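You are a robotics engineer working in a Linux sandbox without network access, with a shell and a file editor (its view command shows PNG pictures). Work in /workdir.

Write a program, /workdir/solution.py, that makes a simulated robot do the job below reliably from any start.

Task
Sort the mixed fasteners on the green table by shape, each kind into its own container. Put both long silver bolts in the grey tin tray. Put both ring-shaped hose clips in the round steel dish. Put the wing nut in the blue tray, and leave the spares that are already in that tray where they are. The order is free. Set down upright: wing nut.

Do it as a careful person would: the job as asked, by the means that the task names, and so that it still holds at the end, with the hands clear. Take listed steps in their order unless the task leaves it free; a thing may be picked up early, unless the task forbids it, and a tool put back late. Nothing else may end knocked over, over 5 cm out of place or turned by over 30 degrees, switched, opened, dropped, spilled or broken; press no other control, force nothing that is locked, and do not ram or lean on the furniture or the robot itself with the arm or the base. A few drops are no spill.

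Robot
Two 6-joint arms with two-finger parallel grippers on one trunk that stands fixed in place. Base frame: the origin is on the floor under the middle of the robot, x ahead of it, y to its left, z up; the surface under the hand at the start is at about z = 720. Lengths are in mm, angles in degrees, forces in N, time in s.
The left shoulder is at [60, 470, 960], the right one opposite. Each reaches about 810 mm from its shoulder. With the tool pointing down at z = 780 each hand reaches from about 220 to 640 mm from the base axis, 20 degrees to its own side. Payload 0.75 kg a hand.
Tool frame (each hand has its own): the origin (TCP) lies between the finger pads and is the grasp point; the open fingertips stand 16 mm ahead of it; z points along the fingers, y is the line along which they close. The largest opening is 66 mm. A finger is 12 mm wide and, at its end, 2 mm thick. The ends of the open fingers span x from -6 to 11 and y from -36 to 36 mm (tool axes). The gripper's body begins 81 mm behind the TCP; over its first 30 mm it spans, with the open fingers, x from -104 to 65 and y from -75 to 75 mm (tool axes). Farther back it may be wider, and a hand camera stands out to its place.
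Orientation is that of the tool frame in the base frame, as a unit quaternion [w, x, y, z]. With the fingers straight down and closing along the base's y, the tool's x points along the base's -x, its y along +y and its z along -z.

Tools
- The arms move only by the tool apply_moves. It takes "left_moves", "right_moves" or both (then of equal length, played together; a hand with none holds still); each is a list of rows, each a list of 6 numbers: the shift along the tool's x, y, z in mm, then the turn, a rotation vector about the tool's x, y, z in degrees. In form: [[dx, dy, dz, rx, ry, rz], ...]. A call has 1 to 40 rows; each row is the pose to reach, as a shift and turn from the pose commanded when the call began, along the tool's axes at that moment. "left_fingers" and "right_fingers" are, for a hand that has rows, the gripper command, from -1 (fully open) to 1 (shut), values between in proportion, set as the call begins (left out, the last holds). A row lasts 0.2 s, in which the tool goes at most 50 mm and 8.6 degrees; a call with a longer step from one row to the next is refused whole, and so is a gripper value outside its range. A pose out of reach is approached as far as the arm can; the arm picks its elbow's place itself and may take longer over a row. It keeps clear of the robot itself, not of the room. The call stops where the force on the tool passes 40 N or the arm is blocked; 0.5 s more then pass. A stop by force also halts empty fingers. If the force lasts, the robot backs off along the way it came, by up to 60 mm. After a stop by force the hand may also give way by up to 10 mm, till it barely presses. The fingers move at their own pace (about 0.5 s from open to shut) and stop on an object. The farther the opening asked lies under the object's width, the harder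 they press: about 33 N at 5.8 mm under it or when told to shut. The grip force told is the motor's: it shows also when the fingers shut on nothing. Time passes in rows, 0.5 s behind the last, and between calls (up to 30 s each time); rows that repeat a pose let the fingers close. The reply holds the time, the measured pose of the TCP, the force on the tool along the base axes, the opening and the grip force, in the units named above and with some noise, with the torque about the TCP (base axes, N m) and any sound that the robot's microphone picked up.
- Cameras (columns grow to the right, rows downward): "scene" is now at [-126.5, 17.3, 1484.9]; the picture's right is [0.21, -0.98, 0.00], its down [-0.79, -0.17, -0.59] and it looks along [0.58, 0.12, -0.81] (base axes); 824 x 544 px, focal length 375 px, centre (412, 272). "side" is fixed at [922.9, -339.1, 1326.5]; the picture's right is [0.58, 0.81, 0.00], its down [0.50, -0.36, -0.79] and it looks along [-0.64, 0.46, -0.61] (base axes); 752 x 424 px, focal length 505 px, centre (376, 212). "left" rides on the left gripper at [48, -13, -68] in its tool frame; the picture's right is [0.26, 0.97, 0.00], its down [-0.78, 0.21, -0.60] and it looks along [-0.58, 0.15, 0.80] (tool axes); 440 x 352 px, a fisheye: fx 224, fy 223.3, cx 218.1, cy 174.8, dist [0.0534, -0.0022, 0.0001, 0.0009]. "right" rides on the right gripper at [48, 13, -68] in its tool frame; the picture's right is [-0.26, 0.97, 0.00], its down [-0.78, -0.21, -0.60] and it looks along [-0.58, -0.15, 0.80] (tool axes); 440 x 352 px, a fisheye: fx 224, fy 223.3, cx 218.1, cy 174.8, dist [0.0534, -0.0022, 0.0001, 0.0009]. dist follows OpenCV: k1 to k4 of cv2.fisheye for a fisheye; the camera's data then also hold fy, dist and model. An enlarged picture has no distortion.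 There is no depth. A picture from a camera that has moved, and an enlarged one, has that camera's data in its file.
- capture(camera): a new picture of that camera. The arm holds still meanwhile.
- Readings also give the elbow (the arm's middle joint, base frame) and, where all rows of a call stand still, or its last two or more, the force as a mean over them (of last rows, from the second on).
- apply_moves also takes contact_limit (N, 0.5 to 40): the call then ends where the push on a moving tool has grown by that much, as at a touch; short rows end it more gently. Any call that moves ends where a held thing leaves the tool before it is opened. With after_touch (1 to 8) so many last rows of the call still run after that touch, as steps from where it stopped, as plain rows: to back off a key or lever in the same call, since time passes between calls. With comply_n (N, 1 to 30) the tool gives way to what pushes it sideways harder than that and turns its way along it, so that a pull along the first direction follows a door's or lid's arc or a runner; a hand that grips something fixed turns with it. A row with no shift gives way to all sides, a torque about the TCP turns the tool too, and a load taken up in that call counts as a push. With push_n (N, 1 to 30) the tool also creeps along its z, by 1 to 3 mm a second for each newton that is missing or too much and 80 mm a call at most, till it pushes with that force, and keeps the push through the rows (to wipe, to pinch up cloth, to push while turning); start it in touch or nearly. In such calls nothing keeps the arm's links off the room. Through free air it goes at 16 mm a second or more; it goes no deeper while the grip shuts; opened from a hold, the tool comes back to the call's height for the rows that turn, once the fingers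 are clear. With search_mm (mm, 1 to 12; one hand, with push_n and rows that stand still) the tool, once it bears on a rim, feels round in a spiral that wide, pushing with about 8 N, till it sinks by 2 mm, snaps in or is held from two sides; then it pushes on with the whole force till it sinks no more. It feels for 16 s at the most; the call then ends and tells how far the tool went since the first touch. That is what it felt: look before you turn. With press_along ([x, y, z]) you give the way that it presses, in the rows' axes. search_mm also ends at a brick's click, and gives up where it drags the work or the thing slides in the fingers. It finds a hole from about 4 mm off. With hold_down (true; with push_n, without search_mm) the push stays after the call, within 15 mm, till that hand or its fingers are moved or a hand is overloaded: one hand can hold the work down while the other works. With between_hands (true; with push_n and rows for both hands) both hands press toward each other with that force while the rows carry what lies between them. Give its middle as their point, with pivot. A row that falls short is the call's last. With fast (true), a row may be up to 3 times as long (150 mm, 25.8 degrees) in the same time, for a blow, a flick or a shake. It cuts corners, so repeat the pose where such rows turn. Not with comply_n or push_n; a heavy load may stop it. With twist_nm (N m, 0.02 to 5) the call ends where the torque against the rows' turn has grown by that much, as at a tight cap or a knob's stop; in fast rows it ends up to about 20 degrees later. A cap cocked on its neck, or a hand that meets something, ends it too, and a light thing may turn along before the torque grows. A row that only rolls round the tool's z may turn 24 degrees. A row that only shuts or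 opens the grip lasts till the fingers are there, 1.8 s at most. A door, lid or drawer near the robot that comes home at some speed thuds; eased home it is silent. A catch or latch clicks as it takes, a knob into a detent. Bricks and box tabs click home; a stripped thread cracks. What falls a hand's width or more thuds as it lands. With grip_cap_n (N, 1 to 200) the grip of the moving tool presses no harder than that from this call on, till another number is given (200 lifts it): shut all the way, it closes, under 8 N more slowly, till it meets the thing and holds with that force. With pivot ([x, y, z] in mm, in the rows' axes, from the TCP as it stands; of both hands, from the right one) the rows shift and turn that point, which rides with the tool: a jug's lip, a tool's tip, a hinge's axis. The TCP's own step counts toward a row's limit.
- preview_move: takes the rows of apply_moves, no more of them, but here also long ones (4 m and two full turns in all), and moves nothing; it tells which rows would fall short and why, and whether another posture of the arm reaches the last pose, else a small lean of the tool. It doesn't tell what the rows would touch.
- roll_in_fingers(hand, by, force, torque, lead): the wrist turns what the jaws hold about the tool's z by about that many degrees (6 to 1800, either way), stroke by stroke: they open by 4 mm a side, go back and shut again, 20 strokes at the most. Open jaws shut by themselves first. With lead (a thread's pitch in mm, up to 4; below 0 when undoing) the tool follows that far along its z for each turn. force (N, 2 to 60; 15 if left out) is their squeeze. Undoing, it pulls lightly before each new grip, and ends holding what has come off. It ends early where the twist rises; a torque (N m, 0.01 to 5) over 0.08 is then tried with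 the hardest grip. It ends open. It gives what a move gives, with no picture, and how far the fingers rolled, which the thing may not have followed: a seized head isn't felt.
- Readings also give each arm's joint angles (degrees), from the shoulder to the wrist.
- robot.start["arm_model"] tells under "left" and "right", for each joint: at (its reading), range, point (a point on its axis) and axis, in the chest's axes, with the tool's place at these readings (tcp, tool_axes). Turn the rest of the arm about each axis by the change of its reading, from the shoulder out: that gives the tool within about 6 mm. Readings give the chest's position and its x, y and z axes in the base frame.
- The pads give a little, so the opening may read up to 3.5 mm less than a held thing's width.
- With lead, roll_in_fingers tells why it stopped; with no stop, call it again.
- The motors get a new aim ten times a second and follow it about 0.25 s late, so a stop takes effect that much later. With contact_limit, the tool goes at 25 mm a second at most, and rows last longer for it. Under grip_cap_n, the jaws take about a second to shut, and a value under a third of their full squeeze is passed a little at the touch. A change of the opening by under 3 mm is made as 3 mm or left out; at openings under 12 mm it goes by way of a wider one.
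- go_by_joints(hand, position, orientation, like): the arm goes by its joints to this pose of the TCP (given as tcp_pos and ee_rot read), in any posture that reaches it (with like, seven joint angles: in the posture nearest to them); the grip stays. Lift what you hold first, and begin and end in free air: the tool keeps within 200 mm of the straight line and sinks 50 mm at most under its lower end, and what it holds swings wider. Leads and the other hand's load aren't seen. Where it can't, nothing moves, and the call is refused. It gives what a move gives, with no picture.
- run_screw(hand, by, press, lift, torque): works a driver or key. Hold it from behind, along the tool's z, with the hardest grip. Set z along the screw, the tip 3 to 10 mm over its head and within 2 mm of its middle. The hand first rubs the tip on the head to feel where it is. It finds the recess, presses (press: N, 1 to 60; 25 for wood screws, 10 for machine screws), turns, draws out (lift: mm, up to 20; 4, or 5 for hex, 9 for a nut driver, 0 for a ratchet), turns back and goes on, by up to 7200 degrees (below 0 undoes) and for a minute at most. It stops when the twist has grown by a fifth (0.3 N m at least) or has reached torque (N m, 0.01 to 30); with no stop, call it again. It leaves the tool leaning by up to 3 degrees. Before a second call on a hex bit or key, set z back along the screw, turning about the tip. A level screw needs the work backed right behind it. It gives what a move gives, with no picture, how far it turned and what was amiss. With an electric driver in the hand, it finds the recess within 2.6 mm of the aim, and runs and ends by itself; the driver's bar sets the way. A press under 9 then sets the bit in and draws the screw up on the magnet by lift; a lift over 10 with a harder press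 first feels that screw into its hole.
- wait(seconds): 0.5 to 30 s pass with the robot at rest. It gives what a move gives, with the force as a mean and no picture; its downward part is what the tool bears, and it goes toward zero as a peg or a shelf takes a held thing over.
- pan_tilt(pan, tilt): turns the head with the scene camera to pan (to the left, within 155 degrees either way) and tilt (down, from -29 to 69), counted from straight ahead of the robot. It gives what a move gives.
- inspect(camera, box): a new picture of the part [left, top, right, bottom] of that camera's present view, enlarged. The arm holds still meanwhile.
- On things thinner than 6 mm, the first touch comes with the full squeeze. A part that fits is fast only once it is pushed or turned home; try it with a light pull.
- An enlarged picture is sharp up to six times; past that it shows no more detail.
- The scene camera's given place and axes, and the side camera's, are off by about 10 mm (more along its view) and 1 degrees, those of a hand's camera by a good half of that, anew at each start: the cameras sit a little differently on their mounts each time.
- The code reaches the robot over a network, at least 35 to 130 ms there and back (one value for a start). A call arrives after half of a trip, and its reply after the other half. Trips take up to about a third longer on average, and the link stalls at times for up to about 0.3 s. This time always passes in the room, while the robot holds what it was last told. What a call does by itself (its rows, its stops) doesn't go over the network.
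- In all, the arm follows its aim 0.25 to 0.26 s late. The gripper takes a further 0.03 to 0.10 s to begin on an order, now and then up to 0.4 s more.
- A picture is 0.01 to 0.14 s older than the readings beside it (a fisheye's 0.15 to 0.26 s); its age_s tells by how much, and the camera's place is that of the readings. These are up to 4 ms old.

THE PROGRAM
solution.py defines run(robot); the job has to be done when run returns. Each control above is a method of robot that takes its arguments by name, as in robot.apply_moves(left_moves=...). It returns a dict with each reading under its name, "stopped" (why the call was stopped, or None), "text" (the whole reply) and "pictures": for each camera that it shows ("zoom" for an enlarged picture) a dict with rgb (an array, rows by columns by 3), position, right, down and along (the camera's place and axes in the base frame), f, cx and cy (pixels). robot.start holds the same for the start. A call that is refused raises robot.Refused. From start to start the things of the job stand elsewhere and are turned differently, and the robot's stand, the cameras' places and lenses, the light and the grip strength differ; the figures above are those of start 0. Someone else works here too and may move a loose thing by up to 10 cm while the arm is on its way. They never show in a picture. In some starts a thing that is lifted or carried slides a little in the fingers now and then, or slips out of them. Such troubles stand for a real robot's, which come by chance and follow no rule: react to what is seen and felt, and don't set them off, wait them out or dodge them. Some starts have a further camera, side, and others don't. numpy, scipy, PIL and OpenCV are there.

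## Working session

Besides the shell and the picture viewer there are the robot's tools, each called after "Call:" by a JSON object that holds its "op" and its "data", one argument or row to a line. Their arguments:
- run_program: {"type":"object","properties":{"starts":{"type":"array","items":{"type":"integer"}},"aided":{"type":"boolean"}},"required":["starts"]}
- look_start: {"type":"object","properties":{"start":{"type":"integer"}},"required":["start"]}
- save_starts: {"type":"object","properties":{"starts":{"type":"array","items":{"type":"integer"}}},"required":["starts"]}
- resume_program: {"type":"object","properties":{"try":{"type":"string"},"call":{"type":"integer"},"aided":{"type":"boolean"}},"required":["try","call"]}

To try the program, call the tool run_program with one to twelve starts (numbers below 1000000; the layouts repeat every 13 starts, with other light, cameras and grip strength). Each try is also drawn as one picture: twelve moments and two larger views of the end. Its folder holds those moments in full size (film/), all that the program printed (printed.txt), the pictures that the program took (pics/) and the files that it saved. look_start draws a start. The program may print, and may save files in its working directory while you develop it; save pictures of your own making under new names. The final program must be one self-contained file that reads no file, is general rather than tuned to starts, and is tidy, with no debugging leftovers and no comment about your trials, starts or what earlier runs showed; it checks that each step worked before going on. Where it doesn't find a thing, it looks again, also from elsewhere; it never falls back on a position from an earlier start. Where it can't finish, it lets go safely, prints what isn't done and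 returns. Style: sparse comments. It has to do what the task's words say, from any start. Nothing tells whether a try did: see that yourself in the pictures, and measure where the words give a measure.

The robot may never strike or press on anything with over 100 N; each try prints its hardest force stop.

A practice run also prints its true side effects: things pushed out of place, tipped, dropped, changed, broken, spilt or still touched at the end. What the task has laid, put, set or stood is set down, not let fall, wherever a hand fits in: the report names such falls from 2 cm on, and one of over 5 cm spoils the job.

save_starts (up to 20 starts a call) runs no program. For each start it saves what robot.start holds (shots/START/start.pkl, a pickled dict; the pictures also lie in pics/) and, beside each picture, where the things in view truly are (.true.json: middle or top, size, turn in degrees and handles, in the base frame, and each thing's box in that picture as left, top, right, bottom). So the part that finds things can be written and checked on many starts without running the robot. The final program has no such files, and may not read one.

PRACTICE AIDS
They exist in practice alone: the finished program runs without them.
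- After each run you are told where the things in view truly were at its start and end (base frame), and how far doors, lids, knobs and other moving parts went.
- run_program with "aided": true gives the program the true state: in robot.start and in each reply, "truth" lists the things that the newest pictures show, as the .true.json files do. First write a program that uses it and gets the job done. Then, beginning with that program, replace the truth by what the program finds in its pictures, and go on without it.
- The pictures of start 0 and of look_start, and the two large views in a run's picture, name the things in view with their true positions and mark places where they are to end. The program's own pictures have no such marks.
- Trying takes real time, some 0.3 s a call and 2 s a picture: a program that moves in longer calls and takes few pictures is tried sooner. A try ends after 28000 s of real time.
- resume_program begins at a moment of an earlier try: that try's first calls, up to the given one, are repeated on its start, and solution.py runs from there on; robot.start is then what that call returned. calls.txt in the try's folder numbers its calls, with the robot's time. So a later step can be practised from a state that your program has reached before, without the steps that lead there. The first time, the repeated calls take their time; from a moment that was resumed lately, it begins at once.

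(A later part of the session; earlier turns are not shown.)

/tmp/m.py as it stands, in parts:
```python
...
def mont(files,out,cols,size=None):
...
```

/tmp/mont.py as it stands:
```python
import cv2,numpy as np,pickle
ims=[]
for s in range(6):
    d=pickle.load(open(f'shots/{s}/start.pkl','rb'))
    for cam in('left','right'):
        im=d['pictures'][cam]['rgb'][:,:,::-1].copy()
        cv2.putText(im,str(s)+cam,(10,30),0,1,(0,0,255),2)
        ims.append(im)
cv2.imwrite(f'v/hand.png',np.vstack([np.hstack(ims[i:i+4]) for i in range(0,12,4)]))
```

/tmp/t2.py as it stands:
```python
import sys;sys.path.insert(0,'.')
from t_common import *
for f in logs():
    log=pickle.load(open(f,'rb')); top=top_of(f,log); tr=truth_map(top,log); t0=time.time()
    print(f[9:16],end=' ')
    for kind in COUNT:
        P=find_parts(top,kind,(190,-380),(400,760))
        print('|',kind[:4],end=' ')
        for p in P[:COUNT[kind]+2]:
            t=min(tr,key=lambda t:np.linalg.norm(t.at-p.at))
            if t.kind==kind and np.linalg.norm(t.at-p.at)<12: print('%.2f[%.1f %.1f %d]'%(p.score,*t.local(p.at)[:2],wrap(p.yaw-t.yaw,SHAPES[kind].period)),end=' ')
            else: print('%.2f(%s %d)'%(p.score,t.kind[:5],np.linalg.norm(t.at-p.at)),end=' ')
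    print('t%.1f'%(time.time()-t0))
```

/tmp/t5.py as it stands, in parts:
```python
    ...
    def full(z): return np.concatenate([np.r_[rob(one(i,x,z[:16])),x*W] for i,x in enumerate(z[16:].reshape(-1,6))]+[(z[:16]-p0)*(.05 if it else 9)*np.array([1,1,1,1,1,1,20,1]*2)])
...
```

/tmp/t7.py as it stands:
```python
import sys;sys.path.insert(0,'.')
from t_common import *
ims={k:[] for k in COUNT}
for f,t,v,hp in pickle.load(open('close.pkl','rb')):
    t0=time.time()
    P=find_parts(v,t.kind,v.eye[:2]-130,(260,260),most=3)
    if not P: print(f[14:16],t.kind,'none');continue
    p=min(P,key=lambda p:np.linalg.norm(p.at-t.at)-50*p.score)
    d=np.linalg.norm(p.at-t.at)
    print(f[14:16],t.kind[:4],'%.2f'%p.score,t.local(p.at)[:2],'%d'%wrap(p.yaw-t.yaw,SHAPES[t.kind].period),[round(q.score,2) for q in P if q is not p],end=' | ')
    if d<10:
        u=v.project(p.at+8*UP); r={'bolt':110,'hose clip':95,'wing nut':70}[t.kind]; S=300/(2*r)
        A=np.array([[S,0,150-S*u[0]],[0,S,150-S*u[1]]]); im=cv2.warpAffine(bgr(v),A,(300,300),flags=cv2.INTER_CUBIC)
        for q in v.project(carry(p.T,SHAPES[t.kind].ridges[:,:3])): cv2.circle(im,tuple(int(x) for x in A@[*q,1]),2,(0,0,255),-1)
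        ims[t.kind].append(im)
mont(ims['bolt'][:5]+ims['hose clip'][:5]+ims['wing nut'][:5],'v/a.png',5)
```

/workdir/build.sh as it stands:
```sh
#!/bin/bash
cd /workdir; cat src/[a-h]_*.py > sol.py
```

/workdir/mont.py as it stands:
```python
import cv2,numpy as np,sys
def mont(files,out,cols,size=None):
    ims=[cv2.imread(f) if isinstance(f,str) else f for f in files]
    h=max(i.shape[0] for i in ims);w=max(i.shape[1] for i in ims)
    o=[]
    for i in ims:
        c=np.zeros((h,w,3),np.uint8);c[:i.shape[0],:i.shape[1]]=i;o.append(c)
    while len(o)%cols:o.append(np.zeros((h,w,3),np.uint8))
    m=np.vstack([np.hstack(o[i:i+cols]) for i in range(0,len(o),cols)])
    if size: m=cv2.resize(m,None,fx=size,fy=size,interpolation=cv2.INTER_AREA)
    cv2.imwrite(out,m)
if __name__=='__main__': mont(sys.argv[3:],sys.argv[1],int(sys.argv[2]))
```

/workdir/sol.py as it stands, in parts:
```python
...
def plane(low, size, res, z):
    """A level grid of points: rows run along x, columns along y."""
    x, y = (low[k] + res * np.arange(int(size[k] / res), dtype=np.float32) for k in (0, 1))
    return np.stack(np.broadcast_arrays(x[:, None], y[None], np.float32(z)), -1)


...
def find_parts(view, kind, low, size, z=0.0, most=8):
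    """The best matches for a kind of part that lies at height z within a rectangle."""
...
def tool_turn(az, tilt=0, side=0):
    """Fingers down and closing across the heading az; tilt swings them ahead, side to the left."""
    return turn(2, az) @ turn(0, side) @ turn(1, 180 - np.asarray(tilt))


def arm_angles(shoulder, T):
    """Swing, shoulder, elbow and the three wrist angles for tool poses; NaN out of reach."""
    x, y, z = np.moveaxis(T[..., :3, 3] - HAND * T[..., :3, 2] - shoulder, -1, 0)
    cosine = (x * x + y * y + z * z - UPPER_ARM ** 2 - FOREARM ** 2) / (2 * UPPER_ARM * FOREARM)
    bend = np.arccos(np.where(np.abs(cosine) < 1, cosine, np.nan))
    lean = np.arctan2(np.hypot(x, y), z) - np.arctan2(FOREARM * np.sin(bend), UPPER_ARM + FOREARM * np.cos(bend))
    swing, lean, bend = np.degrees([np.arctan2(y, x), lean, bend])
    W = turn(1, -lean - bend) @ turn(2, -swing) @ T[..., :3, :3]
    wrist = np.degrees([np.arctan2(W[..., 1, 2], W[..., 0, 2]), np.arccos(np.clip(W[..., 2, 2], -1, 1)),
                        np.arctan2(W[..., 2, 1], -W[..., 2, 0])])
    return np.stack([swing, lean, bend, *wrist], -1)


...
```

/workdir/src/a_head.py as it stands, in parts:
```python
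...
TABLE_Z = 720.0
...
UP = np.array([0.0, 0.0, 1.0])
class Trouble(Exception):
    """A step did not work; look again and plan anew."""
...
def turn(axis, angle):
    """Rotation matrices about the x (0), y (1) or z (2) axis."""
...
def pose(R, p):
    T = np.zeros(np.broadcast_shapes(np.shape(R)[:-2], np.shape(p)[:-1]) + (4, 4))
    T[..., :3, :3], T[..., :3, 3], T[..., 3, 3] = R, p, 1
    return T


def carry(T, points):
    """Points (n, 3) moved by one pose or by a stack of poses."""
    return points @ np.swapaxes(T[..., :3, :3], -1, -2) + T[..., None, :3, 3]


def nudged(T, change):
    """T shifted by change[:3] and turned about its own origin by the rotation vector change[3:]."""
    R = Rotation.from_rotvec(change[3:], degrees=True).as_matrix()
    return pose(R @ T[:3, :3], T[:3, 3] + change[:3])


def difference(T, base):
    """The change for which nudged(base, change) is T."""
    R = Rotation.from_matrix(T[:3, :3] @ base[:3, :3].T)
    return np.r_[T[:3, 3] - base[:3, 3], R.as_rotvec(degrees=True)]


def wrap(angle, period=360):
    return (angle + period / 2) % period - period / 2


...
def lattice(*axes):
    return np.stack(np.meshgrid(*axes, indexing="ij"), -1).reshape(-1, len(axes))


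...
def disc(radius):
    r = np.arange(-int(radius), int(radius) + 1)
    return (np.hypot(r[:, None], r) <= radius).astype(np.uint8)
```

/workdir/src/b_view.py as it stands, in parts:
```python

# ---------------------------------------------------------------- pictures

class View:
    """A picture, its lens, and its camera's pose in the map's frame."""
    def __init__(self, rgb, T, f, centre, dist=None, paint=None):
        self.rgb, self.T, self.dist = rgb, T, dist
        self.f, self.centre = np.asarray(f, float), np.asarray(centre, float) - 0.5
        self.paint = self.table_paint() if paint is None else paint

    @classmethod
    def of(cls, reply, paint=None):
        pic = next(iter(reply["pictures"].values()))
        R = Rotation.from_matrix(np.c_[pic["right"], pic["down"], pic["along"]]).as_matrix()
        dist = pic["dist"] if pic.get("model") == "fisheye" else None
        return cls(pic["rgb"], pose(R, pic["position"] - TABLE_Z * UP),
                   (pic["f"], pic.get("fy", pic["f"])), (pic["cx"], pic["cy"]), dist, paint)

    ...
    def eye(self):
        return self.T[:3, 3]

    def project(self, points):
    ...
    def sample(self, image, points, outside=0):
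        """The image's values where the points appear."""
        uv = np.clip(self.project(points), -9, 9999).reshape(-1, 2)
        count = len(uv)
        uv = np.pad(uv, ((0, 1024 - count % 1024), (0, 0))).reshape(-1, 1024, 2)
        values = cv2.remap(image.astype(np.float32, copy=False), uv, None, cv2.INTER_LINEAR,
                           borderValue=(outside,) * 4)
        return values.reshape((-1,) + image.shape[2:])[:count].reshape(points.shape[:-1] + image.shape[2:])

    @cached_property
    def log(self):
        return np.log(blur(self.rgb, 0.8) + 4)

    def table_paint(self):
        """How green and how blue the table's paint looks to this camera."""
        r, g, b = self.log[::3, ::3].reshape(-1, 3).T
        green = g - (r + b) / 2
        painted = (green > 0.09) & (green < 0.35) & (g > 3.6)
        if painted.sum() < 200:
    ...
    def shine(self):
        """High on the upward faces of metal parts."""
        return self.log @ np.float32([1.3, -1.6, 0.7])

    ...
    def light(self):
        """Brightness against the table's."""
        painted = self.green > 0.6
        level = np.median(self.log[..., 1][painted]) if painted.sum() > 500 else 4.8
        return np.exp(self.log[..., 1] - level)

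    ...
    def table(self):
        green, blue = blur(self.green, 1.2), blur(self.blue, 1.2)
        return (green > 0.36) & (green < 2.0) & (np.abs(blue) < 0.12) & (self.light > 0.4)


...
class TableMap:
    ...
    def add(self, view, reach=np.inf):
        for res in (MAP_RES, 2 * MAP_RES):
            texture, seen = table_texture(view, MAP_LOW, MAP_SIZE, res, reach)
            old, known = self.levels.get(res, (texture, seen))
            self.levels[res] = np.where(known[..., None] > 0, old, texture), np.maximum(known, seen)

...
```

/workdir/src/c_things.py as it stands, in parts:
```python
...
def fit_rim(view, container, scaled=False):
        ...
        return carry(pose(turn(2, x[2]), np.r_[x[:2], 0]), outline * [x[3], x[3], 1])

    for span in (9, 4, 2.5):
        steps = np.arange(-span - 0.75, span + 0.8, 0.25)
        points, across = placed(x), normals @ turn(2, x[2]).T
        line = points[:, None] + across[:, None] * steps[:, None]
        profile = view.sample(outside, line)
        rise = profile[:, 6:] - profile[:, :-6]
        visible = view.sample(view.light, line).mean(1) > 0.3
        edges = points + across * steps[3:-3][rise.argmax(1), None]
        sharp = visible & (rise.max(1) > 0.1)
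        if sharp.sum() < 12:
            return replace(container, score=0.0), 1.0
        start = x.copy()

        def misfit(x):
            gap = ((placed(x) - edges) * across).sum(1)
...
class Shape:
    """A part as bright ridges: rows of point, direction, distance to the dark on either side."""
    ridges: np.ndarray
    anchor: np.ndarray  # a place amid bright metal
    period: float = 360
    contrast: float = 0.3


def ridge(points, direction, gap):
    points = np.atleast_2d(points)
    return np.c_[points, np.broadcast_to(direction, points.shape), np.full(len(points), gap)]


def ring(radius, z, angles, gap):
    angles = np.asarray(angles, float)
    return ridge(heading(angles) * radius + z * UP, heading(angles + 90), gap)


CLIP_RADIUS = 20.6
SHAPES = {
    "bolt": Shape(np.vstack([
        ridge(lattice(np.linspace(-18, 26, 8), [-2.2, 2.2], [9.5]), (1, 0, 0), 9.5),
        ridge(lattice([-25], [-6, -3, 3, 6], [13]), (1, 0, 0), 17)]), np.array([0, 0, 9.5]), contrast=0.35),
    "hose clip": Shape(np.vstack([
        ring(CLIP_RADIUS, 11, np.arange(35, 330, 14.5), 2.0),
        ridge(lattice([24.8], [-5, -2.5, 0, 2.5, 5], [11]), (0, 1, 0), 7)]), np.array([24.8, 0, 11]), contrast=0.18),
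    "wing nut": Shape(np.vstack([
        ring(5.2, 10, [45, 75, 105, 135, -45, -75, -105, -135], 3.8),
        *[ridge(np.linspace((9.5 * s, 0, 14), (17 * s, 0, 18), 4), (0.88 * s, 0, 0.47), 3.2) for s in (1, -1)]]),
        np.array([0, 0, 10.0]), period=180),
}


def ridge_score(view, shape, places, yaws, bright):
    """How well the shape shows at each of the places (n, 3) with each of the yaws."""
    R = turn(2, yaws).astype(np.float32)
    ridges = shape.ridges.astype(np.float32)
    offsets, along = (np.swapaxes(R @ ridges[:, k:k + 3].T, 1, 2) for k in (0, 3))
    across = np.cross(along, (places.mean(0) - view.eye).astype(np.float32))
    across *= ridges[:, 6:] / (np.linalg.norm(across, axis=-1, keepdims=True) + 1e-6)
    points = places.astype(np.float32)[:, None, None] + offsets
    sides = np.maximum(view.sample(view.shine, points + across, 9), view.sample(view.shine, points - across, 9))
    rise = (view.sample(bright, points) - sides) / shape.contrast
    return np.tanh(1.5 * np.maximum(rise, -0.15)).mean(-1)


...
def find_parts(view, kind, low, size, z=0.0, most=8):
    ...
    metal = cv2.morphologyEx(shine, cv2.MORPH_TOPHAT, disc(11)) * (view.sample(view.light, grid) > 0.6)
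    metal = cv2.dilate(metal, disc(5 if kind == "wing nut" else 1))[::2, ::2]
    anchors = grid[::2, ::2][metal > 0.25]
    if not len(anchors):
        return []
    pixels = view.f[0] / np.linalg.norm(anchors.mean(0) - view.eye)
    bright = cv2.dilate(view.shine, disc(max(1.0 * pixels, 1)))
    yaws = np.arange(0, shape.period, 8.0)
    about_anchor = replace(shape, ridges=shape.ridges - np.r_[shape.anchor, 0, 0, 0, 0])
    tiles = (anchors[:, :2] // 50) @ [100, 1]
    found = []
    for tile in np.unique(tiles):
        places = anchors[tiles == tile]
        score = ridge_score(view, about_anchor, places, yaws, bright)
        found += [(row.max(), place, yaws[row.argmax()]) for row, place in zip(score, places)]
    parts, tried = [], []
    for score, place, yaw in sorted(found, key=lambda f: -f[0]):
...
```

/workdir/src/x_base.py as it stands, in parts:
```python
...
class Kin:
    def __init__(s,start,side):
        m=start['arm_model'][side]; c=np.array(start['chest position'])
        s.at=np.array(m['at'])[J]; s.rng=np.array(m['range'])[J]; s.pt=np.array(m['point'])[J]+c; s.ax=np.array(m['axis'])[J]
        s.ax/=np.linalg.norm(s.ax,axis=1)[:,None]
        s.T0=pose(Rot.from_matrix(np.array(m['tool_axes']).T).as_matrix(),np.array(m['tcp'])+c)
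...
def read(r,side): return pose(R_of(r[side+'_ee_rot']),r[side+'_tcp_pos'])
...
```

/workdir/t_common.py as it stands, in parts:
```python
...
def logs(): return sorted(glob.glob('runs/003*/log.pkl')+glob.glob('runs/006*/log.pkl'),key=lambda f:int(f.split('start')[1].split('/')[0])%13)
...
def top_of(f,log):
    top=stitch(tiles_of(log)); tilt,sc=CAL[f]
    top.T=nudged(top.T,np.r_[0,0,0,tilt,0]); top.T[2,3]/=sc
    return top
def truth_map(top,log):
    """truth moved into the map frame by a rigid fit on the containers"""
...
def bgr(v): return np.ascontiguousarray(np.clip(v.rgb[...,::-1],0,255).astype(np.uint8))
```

```bash
cd /workdir && cat > src/d_arm.py <<'E'

# ---------------------------------------------------------------- arms
# A station is (x, y, z, az, tilt, side): where the point GRIP is, and how the tool is turned.

UPPER_ARM, FOREARM, HAND = 305.9, 300.0, 200.0
ELBOW_OFFSET = 11.3
GRIP = np.array([3.0, 0.0, 11.0])
FULL_OPENING = 66.0
# how far each joint rests from its command after it has fallen (first row) or risen
USUAL_LAG = np.array([[0.15, 1.4, 0.5, 0.3, 0.35, 0.2], [-0.15, -0.65, -0.3, 0.0, -0.3, -0.25]])
JOINT_SLACK = np.array([0.1, 0.15, 0.2, 0.4, 0.3, 0.5])


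def tool_pose(station):
    """Fingers down and closing across the heading az; tilt swings them ahead, side to the left."""
    az, tilt, side = np.moveaxis(station[..., 3:], -1, 0)
    R = turn(2, az) @ turn(0, side) @ turn(1, 180 - tilt)
    return pose(R, station[..., :3] - R @ GRIP)


def raised(station, height):
    return station + np.r_[0, 0, height, 0, 0, 0]


def between(stations, pace=35):
    path = []
    for a, b in zip(stations, stations[1:]):
        steps = max(np.linalg.norm((b - a)[:3]) / pace, np.linalg.norm((b - a)[3:]) / 7)
        path += list(np.linspace(a, b, int(steps) + 2)[1:])
    return np.array(path)


def arm_angles(shoulder, T):
    """Swing, lean, bend and the three wrist angles for tool poses; NaN out of reach."""
    x, y, z = np.moveaxis(T[..., :3, 3] - HAND * T[..., :3, 2] - shoulder, -1, 0)
    cosine = (x * x + y * y + z * z - UPPER_ARM ** 2 - FOREARM ** 2) / (2 * UPPER_ARM * FOREARM)
    bend = np.arccos(np.where(np.abs(cosine) < 1, cosine, np.nan))
    lean = np.arctan2(np.hypot(x, y), z) - np.arctan2(FOREARM * np.sin(bend), UPPER_ARM + FOREARM * np.cos(bend))
    swing, lean, bend = np.degrees([np.arctan2(y, x), lean, bend])
    W = turn(1, -lean - bend) @ turn(2, -swing) @ T[..., :3, :3]
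    wrist = np.degrees([np.arctan2(W[..., 1, 2], W[..., 0, 2]), np.arccos(np.clip(W[..., 2, 2], -1, 1)),
                        np.arctan2(W[..., 2, 1], -W[..., 2, 0])])
    return np.stack([swing, lean, bend, *wrist], -1)


def arm_pose(shoulder, q):
    upper = turn(2, q[0]) @ turn(1, q[1])
    fore = upper @ turn(1, q[2])
    R = fore @ turn(2, q[3]) @ turn(1, q[4]) @ turn(2, q[5])
    return pose(R, shoulder + UPPER_ARM * upper[:, 2] + FOREARM * fore[:, 2] + HAND * R[:, 2])


def finger_points(opening, side, depths=(16, 8, 0, -9, -19, -31, -45, -62)):
    """Points on one finger's hull in the tool frame."""
    points = []
    for z in depths:
        half, thickness = 5.5 + 0.24 * (16 - z), min(2 + 0.4 * (16 - z), 24)
        points += [(GRIP[0] + u * half, side * (opening / 2 + v * thickness), z) for u in (-1, 1) for v in (0, 1)]
    return np.array(points)


def gripper_points(opening, sign):
    rail = lattice([-30, 30], np.linspace(-75, 75, 9), [-81])
    camera = np.vstack([lattice([42, 60], [-24 * sign, -3 * sign], [-66]), lattice([65], [-26 * sign, 0], [-81])])
    back = lattice([-104, -80, -55], [-24, 0, 24], [-92])
    return np.vstack([finger_points(opening, 1), finger_points(opening, -1), rail, camera, back])


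def finger_outline(opening, sign):
    """Points on the fingers' edges as the hand camera sees them, and the edges' directions."""
    points, directions = [], []
    for side, lower_x in ((sign, -7.3), (-sign, -4.2)):
        corners = np.array([(13.3, 12.2, -10), (8.1, 1.1, 16), (8.1, 0, 16), (-1.8, 0, 16), (lower_x, 0, -10)])
        corners = (corners + (0, opening / 2, 0)) * (1, side, 1)
        for a, b in corners[[(0, 1), (2, 3), (3, 4)], :]:
            points.append(a + (b - a) * np.linspace(0.12, 0.88, 12)[:, None])
            directions.append(np.tile((a - b) * side, (12, 1)))
    return np.vstack(points), np.vstack(directions)


def measure_mount(view, given, sign):
    """The hand camera's pose in the tool frame, from where it sees the open fingers; or None."""
    points, directions = finger_outline(FULL_OPENING, sign)
    view = View(view.rgb, given, view.f, view.centre + 0.5, view.dist, view.paint)
    light, change = np.minimum(view.light, 0.7), np.zeros(6)

    def outward(T):
        normals = np.cross(directions, points - T[:3, 3])
        return normals / np.linalg.norm(normals, axis=1, keepdims=True)

    for span in (12, 8, 4, 2, 1.2):
        steps = np.arange(-span, span + 0.01, 0.1)
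        line = points[:, None] + outward(view.T)[:, None] * steps[:, None]
        profile = view.sample(light, line, np.nan)
        rise = np.nan_to_num(profile[:, 8:] - profile[:, :-8])
        rays = (line[np.arange(len(line)), rise.argmax(1) + 4] - view.eye) @ view.T[:3, :3]

        def misfit(change):
            T = nudged(given, change)
            gaps = (rays @ T[:3, :3].T * outward(T)).sum(1)
            return np.r_[np.where(rise.max(1) > 0.06, gaps, span), change * [0.05, 0.05, 0.03, 0.8, 0.8, 0.8]]

        fit = least_squares(misfit, change, loss="cauchy", f_scale=span / 5)
        change, view.T = fit.x, nudged(given, fit.x)
    return view.T if np.mean(np.abs(fit.fun[:-6]) < 0.45) > 0.75 else None


class Arm:
    """One arm and its camera. `fix` leads from the pose that is read to the true pose in the map."""

    def __init__(self, robot, side):
        self.robot, self.side = robot, side
        self.sign = 1 if side == "left" else -1
        self.shoulder = np.add(robot.start["chest position"], (60, 470 * self.sign, -TABLE_Z))
        self.home = np.array([300, 430 * self.sign, 290, -10 * self.sign, 0, 0.0])
        self.fix = np.zeros(6)
        self.lag, self.rising = USUAL_LAG.copy(), np.ones(6, int)
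        self.note(robot.start)
        self.lens = View.of({"pictures": {side: robot.start["pictures"][side]}})
        self.given_mount = self.mount = np.linalg.inv(self.read) @ self.lens.T
        self.paint = None
        self.command = self.station = None

    def note(self, reply):
        w, x, y, z = reply[f"{self.side}_ee_rot"]
        self.read = pose(Rotation.from_quat([x, y, z, w]).as_matrix(), reply[f"{self.side}_tcp_pos"] - TABLE_Z * UP)
        self.opening = reply[f"{self.side}_width"]

    @property
    def T(self):
        return nudged(self.read, self.fix)

    @property
    def grip_point(self):
        return carry(self.T, GRIP[None])[0]

    def to_read(self, stations):
        return nudged(tool_pose(stations), -self.fix)

    def angles(self, stations):
        return arm_angles(self.shoulder, self.to_read(stations))

    def radial(self, points):
        """The heading from the shoulder to the points."""
        d = points[..., :2] - self.shoulder[:2]
        return np.degrees(np.arctan2(d[..., 1], d[..., 0]))

    def jump(self, station):
        """Go by the joints; afterwards the commanded pose is known exactly."""
        T, q = self.to_read(station), self.angles(station)
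        x, y, z, w = Rotation.from_matrix(T[:3, :3]).as_quat()
        like = [-self.sign * q[0], q[1] - ELBOW_OFFSET, 0, q[2] + ELBOW_OFFSET, -self.sign * q[3], q[4], -self.sign * q[5]]
        self.note(self.robot.go_by_joints(hand=self.side, position=(T[:3, 3] + TABLE_Z * UP).tolist(),
                                          orientation=[w, x, y, z], like=[float(a) for a in like]))
        self.command, self.station = T, station

    def send(self, rows, opening=None):
        order = {f"{self.side}_moves": np.asarray(rows, float).tolist()}
        if opening is not None:
            order[f"{self.side}_fingers"] = float(np.clip(1 - 2 * opening / FULL_OPENING, -1, 1))
        reply = self.robot.apply_moves(**order)
        self.note(reply)
        return reply["stopped"] or ("out of reach" if "as far as the arm can" in reply["text"] else None)

    def go(self, *stations, pace=35, opening=None):
        """Straight lines through the stations, each joint's command leading it by its friction."""
        path = between([self.station, *stations], pace)
        wanted = self.angles(path)
        if np.isnan(wanted).any():
            raise Trouble("the way is out of reach")
        for first in range(0, len(path), 18):
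            q = before = arm_angles(self.shoulder, self.read)
            rows, back = [np.zeros(6)], np.linalg.inv(self.command)
            for want in wanted[first:first + 18]:
                moving = np.abs(want - q) > JOINT_SLACK
                self.rising, q = np.where(moving, want > q, self.rising), np.where(moving, want, q)
                order = want - self.lag[self.rising, range(6)]
                self.command = arm_pose(self.shoulder, order)
                row = difference(back @ self.command, np.eye(4))
                steps = max(np.linalg.norm((row - rows[-1])[:3]) / 48, np.linalg.norm((row - rows[-1])[3:]) / 8.3)
                rows += list(np.linspace(rows[-1], row, int(steps) + 2)[1:])
            stop = self.send(rows[1:] + rows[-1:], opening)
            if stop:
                self.command = None
                raise Trouble(f"the {self.side} arm stopped: {stop}")
            self.station = path[first:first + 18][-1]
            lag = self.lag[self.rising, range(6)]
            lag += 0.5 * (q != before) * (arm_angles(self.shoulder, self.read) - order - lag)
            self.lag[self.rising, range(6)] = lag
            self.lag = np.clip(self.lag, USUAL_LAG - 1, USUAL_LAG + 1)

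    def fingers(self, opening):
        self.send(np.zeros((3, 6)), opening)

    def regain(self, height):
        """After a stop: straight up to that height, and make the commanded pose known again."""
        rise = max(height - self.grip_point[2], 15)
        self.send(np.linspace(0, 1, int(rise / 15) + 2)[1:, None] * np.r_[rise * self.T[2, :3], 0, 0, 0])
        az, side, pitch = Rotation.from_matrix(self.T[:3, :3] @ turn(1, 180)).as_euler("ZXY", degrees=True)
        radial = self.radial(self.grip_point)
        self.jump(np.r_[self.grip_point, radial + wrap(az - radial), -pitch, side])

    def picture(self, target=None, half=120):
        """A hand picture, enlarged round the target if there is one."""
        if target is None:
            reply = self.robot.capture(camera=self.side)
        else:
            self.lens.T = self.T @ self.mount
            middle = np.clip(self.lens.project(target), half, np.subtract(self.lens.rgb.shape[1::-1], half))
            reply = self.robot.inspect(camera=self.side, box=[int(v) for v in (*(middle - half), *(middle + half))])
        view = View.of(reply, self.paint)
        self.read = view.T @ np.linalg.inv(self.given_mount)
        view.T = self.T @ self.mount
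        view.hide(carry(self.T, finger_points(self.opening, side)) for side in (1, -1))
        return view

    def settle(self, view):
        """Take the view's measured pose as the truth."""
        self.fix = difference(view.T @ np.linalg.inv(self.mount), self.read)
E
python3 - <<'E'
s=open('/workdir/src/a_head.py').read()
s=s.replace("return pose(R @ T[:3, :3], T[:3, 3] + change[:3])","return pose(R @ T[..., :3, :3], T[..., :3, 3] + change[:3])")
open('/workdir/src/a_head.py','w').write(s)
s=open('/workdir/src/b_view.py').read()
s=s.replace('''        self.paint = self.table_paint() if paint is None else paint
''','''        self.paint = self.table_paint() if paint is None else paint
        self.hidden = rgb.max(2) == 0
''')
s=s.replace('''    @cached_property
    def log(self):''','''    def cover(self, points, margin=0):
        """The pixels that the points' hull covers."""
        mask = np.zeros(self.hidden.shape, np.uint8)
        cv2.fillConvexPoly(mask, cv2.convexHull(np.clip(self.project(points), -5000, 5000).astype(np.int32)), 1)
        return cv2.dilate(mask, disc(margin)) > 0

    def hide(self, hulls):
        for points in hulls:
            self.hidden |= self.cover(points, 2)

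    @cached_property
    def log(self):''')
s=s.replace("& (self.light > 0.4)\n","& (self.light > 0.4) & ~self.hidden\n")
open('/workdir/src/b_view.py','w').write(s)
s=open('/workdir/src/c_things.py').read()
s=s.replace("visible = view.sample(view.light, line).mean(1) > 0.3","visible = view.sample(view.hidden, line, 1).max(1) < 0.5")
open('/workdir/src/c_things.py','w').write(s)
E
./build.sh; cat > /tmp/t9.py <<'E'
import sys;sys.path.insert(0,'.')
from t_common import *
def tcp(r,side):
    w,x,y,z=r[side+'_ee_rot']; return pose(Rotation.from_quat([x,y,z,w]).as_matrix(),np.array(r[side+'_tcp_pos'])-TABLE_Z*UP)
for f in logs():
    log=pickle.load(open(f,'rb')); print(f[9:16],end=' ')
    for side,g in(('left',1),('right',-1)):
        st=log[0][2]; T0=np.linalg.inv(tcp(st,side))@View.of({'pictures':{0:st['pictures'][side]}}).T
        for k,a,r in log:
            if side+'_width' in r: w=r[side+'_width']
            if k=='pic' and str(a[2]).startswith('fing') and a[0]==side and w>60:
                m=measure_mount(View.of(r),T0,g); print(None if m is None else difference(m,T0)[:3],end=' ')
        print('|',end=' ')
    print()
E
python3 /tmp/t9.py
```

```text
start13 [ 8.3 -1.7 -8.9] [ 8.1 -4.  -8.3] | [ 2.7 -0.6 -1.7] [ 2.8 -1.2 -1.8] | 
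start1/ [ 2.9 -4.6 -3.7] | [-1.1  0.6  6.4] | 
start15 [-1.4 -2.4 -3.1] [-1.5 -2.4 -3.2] | [-0.2  2.2  5.8] [-0.3  3.9  6.2] | 
start3/ [1.1 0.2 1.4] | [  2.4   2.4 -11.3] | 
start17 None None | [ 1.7 -0.3 -0. ] [ 1.7 -0.4 -0.1] | 
start5/ [ 4.4 -0.5  4.5] | [ 3.3  2.5 -6.7] | 
start19 [-0.   3.2  3.1] [-0.   3.   3.1] | [-0.5  0.9  1.9] [-0.6  0.5  2.1] | 
start20 [ 4.2 -0.4 -7.4] [ 4.2 -0.5 -7.5] | [ 1.2  3.4 -9.8] [ 1.4  2.9 -9.9] | 
start21 [ 4.2 -0.9 -3.5] [ 4.3 -1.  -3.5] | [ 5.4 -0.9  2.7] [ 5.4 -2.   2.6] | 
start22 [-0.2  0.2  5.4] [-0.3  0.5  5.3] | [-6.4  5.3 -1.4] [-6.5  5.5 -1.2] | 
start23 [-0.4 -0.2  5.3] [-0.6 -0.5  5. ] | None None | 
start24 [-4.9  0.7  7.4] [-5.   0.7  7.3] | [-8.7  3.   0.7] [-8.7  3.   0.7] | 
start25 [ 2.1 -0.6 -6.6] [ 1.9 -0.8 -6.6] | [-6.8 -2.6  0.5] None | 
```

```bash
cd /workdir && sed -i 's/change \* \[0.05, 0.05, 0.03, 0.8, 0.8, 0.8\]\]/change * [0.05, 0.05, 0.03, 0.8, 0.8, 0.8]]/' src/d_arm.py && cat > /tmp/t9b.py <<'E'
import sys;sys.path.insert(0,'.')
from t_common import *
def tcp(r,side):
    w,x,y,z=r[side+'_ee_rot']; return pose(Rotation.from_quat([x,y,z,w]).as_matrix(),np.array(r[side+'_tcp_pos'])-TABLE_Z*UP)
ims=[]
for f,side,g in((logs()[4],'left',1),(logs()[10],'right',-1),(logs()[12],'right',-1)):
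    log=pickle.load(open(f,'rb'))
    st=log[0][2]; T0=np.linalg.inv(tcp(st,side))@View.of({'pictures':{0:st['pictures'][side]}}).T
    r=[r for k,a,r in log if k=='pic' and str(a[2]).startswith('fing') and a[0]==side][1]
    v=View.of(r); v.T=T0; im=bgr(v)
    for u in v.project(finger_outline(66,g)[0]): cv2.circle(im,tuple(int(round(x)) for x in u),1,(0,255,255),-1)
    ims.append(im[120:])
mont(ims,'v/a.png',3)
E
python3 /tmp/t9b.py
```

```text
(no output)
```

View /workdir/v/a.png

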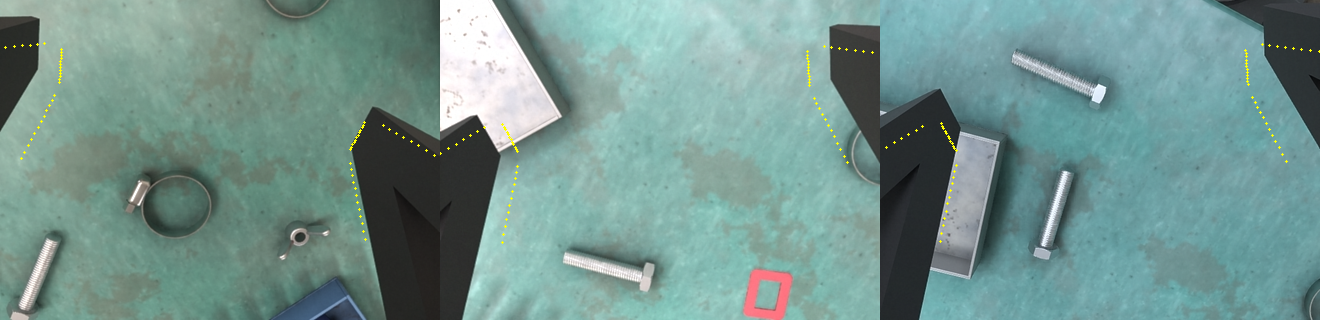

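```bash
cd /workdir && sed -i 's/change \* \[0.05, 0.05, 0.03, 0.8, 0.8, 0.8\]\]/change * [0.05, 0.05, 0.03, 2, 2, 2]]/' src/d_arm.py && ./build.sh && python3 - <<'E'
s=open('/tmp/t9.py').read()
s=s.replace("str(a[2]).startswith('fing')","str(a[2])[:3] in('fin','raw')").replace("print(None if m is None else difference(m,T0)[:3],end=' ')","print(a[2][0],None if m is None else ','.join('%.1f'%x for x in (carry(np.linalg.inv(m),GRIP[None])-carry(np.linalg.inv(T0),GRIP[None]))[0]),end=' ')")
open('/tmp/t9.py','w').write(s)
E
python3 /tmp/t9.py
```

```text
start13 r 1.7,2.4,11.3 f 2.0,2.3,11.9 r 1.8,2.7,11.1 f 2.1,2.3,12.0 | r 3.1,0.4,2.6 f 3.2,0.4,2.8 r 3.2,0.4,2.5 f 3.2,0.4,2.7 | 
start1/ r 6.6,3.1,4.2 r 6.4,3.2,3.9 r 6.5,3.2,3.8 r 6.5,2.9,4.7 r 6.3,3.1,4.2 r 6.4,3.1,3.9 r None r 6.5,2.7,4.3 f 6.6,2.8,4.9 | r -1.0,3.2,-5.9 r -0.9,3.2,-5.8 r -1.0,3.1,-5.9 r -1.0,3.1,-5.8 r -0.8,3.1,-5.7 r -0.8,3.1,-5.9 r -1.1,3.2,-5.9 r -1.1,3.2,-5.8 f -0.9,3.1,-5.6 | 
start15 r 4.1,-1.9,1.5 f 4.4,-2.1,2.1 r 4.2,-1.8,1.5 f 4.3,-2.0,2.2 | r -3.5,4.5,-5.0 f -3.2,4.4,-4.4 r -3.5,4.5,-4.8 f -3.4,4.5,-4.6 | 
start3/ r -0.8,1.8,-0.9 r -0.7,1.9,-1.3 r -0.7,1.9,-1.3 r -0.7,1.7,-0.8 r -0.7,1.8,-1.0 r -0.6,1.7,-1.4 r -0.4,1.8,-1.4 r -0.6,1.6,-0.4 f -0.6,1.6,-0.5 | r -2.1,-4.1,10.1 r -2.0,-3.9,10.0 r -2.2,-4.0,9.8 r -2.4,-4.0,10.2 r -1.9,-3.9,10.1 r -1.9,-4.1,10.1 r -2.4,-4.0,10.5 r -2.2,-4.0,10.2 f -2.1,-4.3,10.8 | 
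start17 r -1.5,-1.5,-8.6 f None r -1.6,-1.5,-8.6 f None | r 0.9,1.3,0.5 f 1.0,1.2,1.0 r 1.0,1.4,0.4 f 1.0,1.2,0.9 | 
start5/ r -0.5,6.4,-1.3 r -0.5,6.2,-1.0 r -0.3,6.5,-1.6 r -0.4,6.4,-1.2 r -0.5,6.2,-1.2 r -0.3,6.4,-1.5 r -0.2,6.3,-1.3 r None f -0.3,6.3,-1.0 | r -2.4,-0.3,6.7 r -2.3,-0.3,7.0 r -2.2,-0.3,7.0 r -2.5,-0.6,7.2 r -2.0,-0.4,7.2 r -2.1,-0.3,6.9 r None r -2.4,-0.7,8.0 f -2.2,-0.6,7.7 | 
start19 r -3.1,1.0,-3.2 f -3.0,1.0,-3.0 r -3.2,1.2,-3.5 f -3.1,1.1,-3.0 | r -0.9,0.8,-1.8 f -0.8,0.8,-1.7 r -0.8,1.0,-2.3 f -0.8,0.9,-2.0 | 
start20 r -0.8,-0.6,7.9 f -0.6,-0.7,8.4 r -0.8,-0.6,8.0 f -0.6,-0.8,8.6 | r -3.8,-3.4,8.2 f -3.7,-3.8,9.1 r -3.8,-3.6,8.7 f -3.8,-3.8,9.1 | 
start21 r -0.1,1.8,5.1 f 0.1,1.8,5.3 r -0.3,2.0,5.0 f 0.0,1.8,5.4 | r 3.1,5.4,0.5 f 3.2,5.5,0.8 r 3.3,5.6,0.3 f 3.5,5.5,0.8 | 
start22 r -0.4,3.0,-4.8 f -0.3,3.0,-4.5 r -0.4,2.9,-4.8 f -0.3,2.8,-4.5 | r -7.6,-4.5,-2.3 f -7.6,-4.7,-1.9 r -7.6,-4.4,-2.3 f -7.5,-4.6,-2.0 | 
start23 r 0.5,2.9,-4.8 f 0.6,2.9,-4.5 r 0.5,2.8,-4.6 f 0.6,2.8,-4.3 | r -0.5,0.3,-12.7 f None r -0.6,0.4,-12.7 f None | 
start24 r 0.7,0.6,-9.5 f 0.8,0.4,-8.9 r 0.7,0.3,-9.3 f 0.8,0.3,-8.8 | r -4.9,-5.7,-5.4 f -4.9,-5.8,-5.1 r -4.9,-5.7,-5.4 f -4.9,-5.7,-5.2 | 
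start25 r 0.4,-1.9,6.3 f 0.7,-2.0,6.5 r 0.5,-2.0,6.1 f 0.7,-2.1,6.5 | r 1.7,-5.8,-4.9 f 1.8,-5.8,-4.7 r 1.3,-5.8,-4.9 f None | 
```

```bash
cd /workdir && python3 - <<'E'
s=open('src/b_view.py').read()
s=s.replace("return self.log @ np.float32([1.3, -1.6, 0.7])","return self.log @ np.float32([1.3, -1.6, 0.7]) - 2 * np.maximum(0.6 - self.light, 0)")
s=s.replace("level = np.median(self.log[..., 1][painted]) if painted.sum() > 500 else 4.8","level = float(np.median(self.log[..., 1][painted])) if painted.sum() > 500 else 4.8")
open('src/b_view.py','w').write(s)
s=open('src/c_things.py').read()
s=s.replace('''    """A part as bright ridges: rows of point, direction, distance to the dark on either side."""
    ridges: np.ndarray
    anchor: np.ndarray  # a place amid bright metal
    period: float = 360
    contrast: float = 0.3
''','''    """How a part looks, and the room that it takes."""
    ridges: np.ndarray  # bright lines; rows of point, direction, distance to either side, weight
    anchor: np.ndarray  # a place amid bright metal
    discs: np.ndarray  # upright cylinders; rows of x, y, radius, height
    period: float = 360
    contrast: float = 0.3
''')
s=s.replace('''def ridge(points, direction, gap):
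    points = np.atleast_2d(points)
    return np.c_[points, np.broadcast_to(direction, points.shape), np.full(len(points), gap)]
''','''def ridge(points, direction, gap, weight=1):
    return np.c_[points, np.broadcast_to(direction, points.shape), np.tile((gap, weight), (len(points), 1))]
''')
a=s.index('CLIP_RADIUS = 20.6'); b=s.index('def ridge_score')
s=s[:a]+'''SHAPES = {
    "bolt": Shape(
        np.vstack([ridge(lattice(np.linspace(-18, 26, 8), [-2.2, 2.2], [9.5]), (1, 0, 0), 9.5),
                   ridge(lattice([-25], [-6, -3, 3, 6], [13]), (1, 0, 0), 17),
                   ridge(lattice([-38, -34, 33, 36], [0], [9.5]), (1, 0, 0), 8, weight=-2)]),
        np.array([0, 0, 9.5]),
        np.array([(-25, 0, 11, 18), *[(x, 0, 6, 14) for x in range(-12, 25, 6)]]), contrast=0.35),
    "hose clip": Shape(
        np.vstack([ring(20.6, 11, np.arange(35, 330, 14.5), 2.0),
                   ridge(lattice([24.8], [-6, -3, 0, 3, 6], [11]), (0, 1, 0), 7)]),
        np.array([24.8, 0, 11]),
        np.array([(0, 0, 21.5, 12), (24, -8, 7, 12), (24, 0, 6, 12), (24, 8, 7, 12)]), contrast=0.18),
    "wing nut": Shape(
        np.vstack([ring(5.2, 10, [45, 75, 105, 135, -45, -75, -105, -135], 3.8),
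                   ridge(np.linspace((9.5, 0, 14), (17, 0, 18), 4), (0.88, 0, 0.47), 3.2),
                   ridge(np.linspace((-9.5, 0, 14), (-17, 0, 18), 4), (-0.88, 0, 0.47), 3.2)]),
        np.array([0, 0, 10.0]),
        np.array([(0, 0, 8, 12), (-14, 0, 5, 19), (14, 0, 5, 19)]), period=180),
}


'''+s[b:]
s=s.replace("across *= ridges[:, 6:] /","across *= ridges[:, 6:7] /")
s=s.replace('''    return np.tanh(1.5 * np.maximum(rise, -0.15)).mean(-1)''','''    weight = ridges[:, 7]
    return np.tanh(1.5 * np.maximum(rise, np.where(weight > 0, -0.15, 0))) @ weight / (weight > 0).sum()''')
s=s.replace("np.r_[shape.anchor, 0, 0, 0, 0]","np.r_[shape.anchor, np.zeros(5)]")
open('src/c_things.py','w').write(s)
E
./build.sh; python3 /tmp/t2.py; python3 /tmp/t7.py | tr '|' '\n' | grep bolt | tr '\n' '|'
```

```text
start13 | bolt 0.96[0.1 -0.3 0] 0.93[-1.8 1.2 0] 0.79(spark 7) 0.65(clear 126) | hose 0.96[-0.2 0.7 9] 0.92[-2.1 -0.5 4] 0.39(spare 40) 0.28(spare 25) | wing 0.99[1.0 0.0 0] 0.54(spare 16) 0.54(spare 19) t0.6
start1/ | bolt 0.97[0.8 0.4 0] 0.97(steel 290) 0.95(steel 282) 0.85[-2.1 0.8 -1] | hose 0.89[-0.7 0.1 -3] 0.81[-0.5 0.4 2] 0.28(clear 16) 0.26(bolt 29) | wing 0.90[0.5 0.4 2] 0.53(steel 253) 0.52(blue  41) t0.7
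start15 | bolt 0.95[4.4 1.1 0] 0.94[0.1 -0.9 3] 0.78(spark 6) 0.68(steel 78) | hose 0.96[-5.1 -4.5 5] 0.88[-4.8 -2.0 10] 0.33(blue  9) 0.27(clear 17) | wing 0.99[2.2 3.2 0] 0.57(tin t 231) 0.53(hose  131) t0.8
start3/ | bolt 0.97(steel 215) 0.96[-0.2 0.9 0] 0.93[1.3 -0.4 1] 0.87(steel 236) | hose 0.89[-2.1 0.7 -8] 0.85[-1.2 -0.7 5] 0.40(coppe 20) 0.36(blue  8) | wing 0.78[-0.0 -1.0 0] 0.58(tin t 67) 0.57(tin t 72) t0.8
start17 | bolt 0.96[-0.3 1.0 1] 0.83[-0.1 0.3 2] 0.77(spark 7) 0.68(clear 152) | hose 0.90[-0.8 0.4 3] 0.83[-0.6 -0.2 -4] 0.39(coppe 12) 0.37(clear 93) | wing 0.76[0.5 -0.0 0] 0.60(blown 72) 0.57(blown 40) t0.9
start5/ | bolt 0.94[0.8 0.2 1] 0.76(spark 6) 0.73(clear 125) 0.63(clear 91) | hose 0.86[-0.2 0.7 4] 0.83[-0.4 0.4 -2] 0.47(clear 88) 0.38(spark 72) | wing 0.95[-0.3 0.0 1] 0.60(black 17) 0.59(spare 59) t0.9
start19 | bolt 0.92[1.4 -0.4 0] 0.89[1.1 0.2 1] 0.79(spark 7) 0.75(clear 151) | hose 0.95[-1.9 -0.5 6] 0.86[-2.0 0.1 -4] 0.48(coppe 21) 0.35(clear 92) | wing 1.00[-1.1 -0.6 0] 0.61(coppe 30) 0.55(hose  23) t0.7
start20 | bolt 0.98[0.7 0.7 0] 0.91[0.2 0.8 -1] 0.78(spark 7) 0.65(insul 20) | hose 0.85[-1.5 0.4 -7] 0.79[-0.9 -0.1 4] 0.42(insul 7) 0.32(coppe 12) | wing 0.90[-0.4 -0.1 0] 0.65(steel 234) 0.63(steel 210) t0.9
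start21 | bolt 0.92[1.4 0.4 3] 0.91[-1.9 0.8 0] 0.77(spark 7) 0.69(clear 118) | hose 0.78[-1.8 -0.1 -1] 0.75[-1.0 0.3 2] 0.39(insul 64) 0.36(coppe 11) | wing 0.95[-0.2 0.2 0] 0.56(insul 15) 0.55(steel 169) t0.9
start22 | bolt 0.98[-0.1 1.2 2] 0.90[-1.3 1.1 0] 0.73(tin t 265) 0.68(tin t 214) | hose 0.95[-2.1 0.1 -4] 0.94[-0.6 -0.3 0] 0.26(bolt 145) | wing 0.97[-0.6 -0.8 -1] 0.54(tin t 71) 0.53(tin t 66) t0.6
start23 | bolt 0.96[0.7 0.1 0] 0.76[0.4 0.4 2] 0.75(spark 7) 0.70(solde 121) | hose 0.83[-1.6 0.7 -5] 0.75[-0.5 0.4 5] 0.47(insul 7) 0.34(solde 1) | wing 0.97[-0.9 -0.7 0] 0.59(solde 24) 0.58(steel 163) t0.7
start24 | bolt 0.92[0.9 0.2 1] 0.86[-1.0 1.4 -178] 0.71(spark 4) 0.61(plier 33) | hose 0.92[-2.2 -0.4 -4] 0.91[-2.0 -0.0 -5] 0.27(tin t 58) | wing 0.96[-0.1 -0.3 0] 0.52(hose  22) 0.49(tin t 66) t0.5
start25 | bolt 0.97[0.6 0.7 0] 0.88[-2.1 0.7 1] 0.66(clear 147) 0.65(spark 0) | hose 0.72[-1.7 0.4 -7] 0.65[-0.9 0.2 5] 0.31(blue  11) | wing 0.82[0.6 0.4 0] 0.50(tin t 68) 0.49(blue  28) t0.6
13 bolt 0.95 [1.2 0.9] 0 [0.38] | 13 bolt 0.87 [-2.4  0.8] -1 [0.43] | 15 bolt 0.93 [4.  1.6] 2 [0.58] | 15 bolt 0.94 [-0.9 -0. ] 2 [0.53, 0.51] | 17 bolt 0.86 [ 0.5 -0.7] 1 [0.41] | 17 bolt 0.96 [-0.4  0.9] 2 [0.42] | 19 bolt 0.91 [ 0.9 -0. ] 2 [0.46] | 19 bolt 0.90 [0.7 0.3] 0 [0.38] | 20 bolt 0.97 [0.8 1.9] 0 [0.63, 0.54] | 20 bolt 0.99 [-1.9  2. ] 2 [0.53] | 21 bolt 0.95 [0.3 0.1] 2 [0.4] | 21 bolt 0.97 [-1.8  0.8] 1 [0.48] | 22 bolt 0.92 [0.2 1.2] 1 [] | 22 bolt 0.98 [1. 1.] 2 [] | 23 bolt 0.86 [ 0.7 -0.3] 0 [0.45, 0.4] | 23 bolt 0.96 [0.1 0.1] 0 [0.49] | 24 bolt 0.94 [0.9 0.4] 2 [0.4] | 24 bolt 0.93 [0.1 1.7] 0 [0.49, 0.49] | 25 bolt 0.96 [-0.7  0.9] 0 [0.56] | 25 bolt 0.92 [-1.1  1.1] 2 [0.45] |
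```

```bash
cd /workdir && cat > /tmp/t10.py <<'E'
import sys;sys.path.insert(0,'.')
from t_common import *
good=[];bad=[]
tops=[]
for f in logs():
    log=pickle.load(open(f,'rb')); top=top_of(f,log); tr=truth_map(top,log)
    tops.append((f,View(top.rgb.astype(np.uint8),top.T,top.f,top.centre+.5,None,top.paint),tr))
    for p in find_parts(top,'bolt',(190,-380),(400,760))[:4]:
        t=min(tr,key=lambda t:np.linalg.norm(t.at-p.at))
        G=plane((-20,-45),(40,90),.45,9.5)[...,[1,0,2]]; G=carry(p.T,G.reshape(-1,3)).reshape(G.shape)
        a=top.sample(top.rgb,G)[...,::-1].clip(0,255).astype(np.uint8); b=cv2.cvtColor((200-160*top.sample(top.green,G)).clip(0,255).astype(np.uint8),cv2.COLOR_GRAY2BGR)
        im=np.vstack([a,b]); cv2.putText(im,'%s %.2f'%(f[14:16],p.score),(2,12),0,.45,(0,255,255))
        (good if t.kind=='bolt' and np.linalg.norm(t.at-p.at)<12 else bad).append((p.score,im))
pickle.dump(tops,open('tops.pkl','wb'))
good.sort(key=lambda x:x[0]);bad.sort(key=lambda x:-x[0])
mont([i for s,i in good[:14]+bad[:14]],'v/a.png',7)
E
python3 /tmp/t10.py
```

```text
(no output)
```

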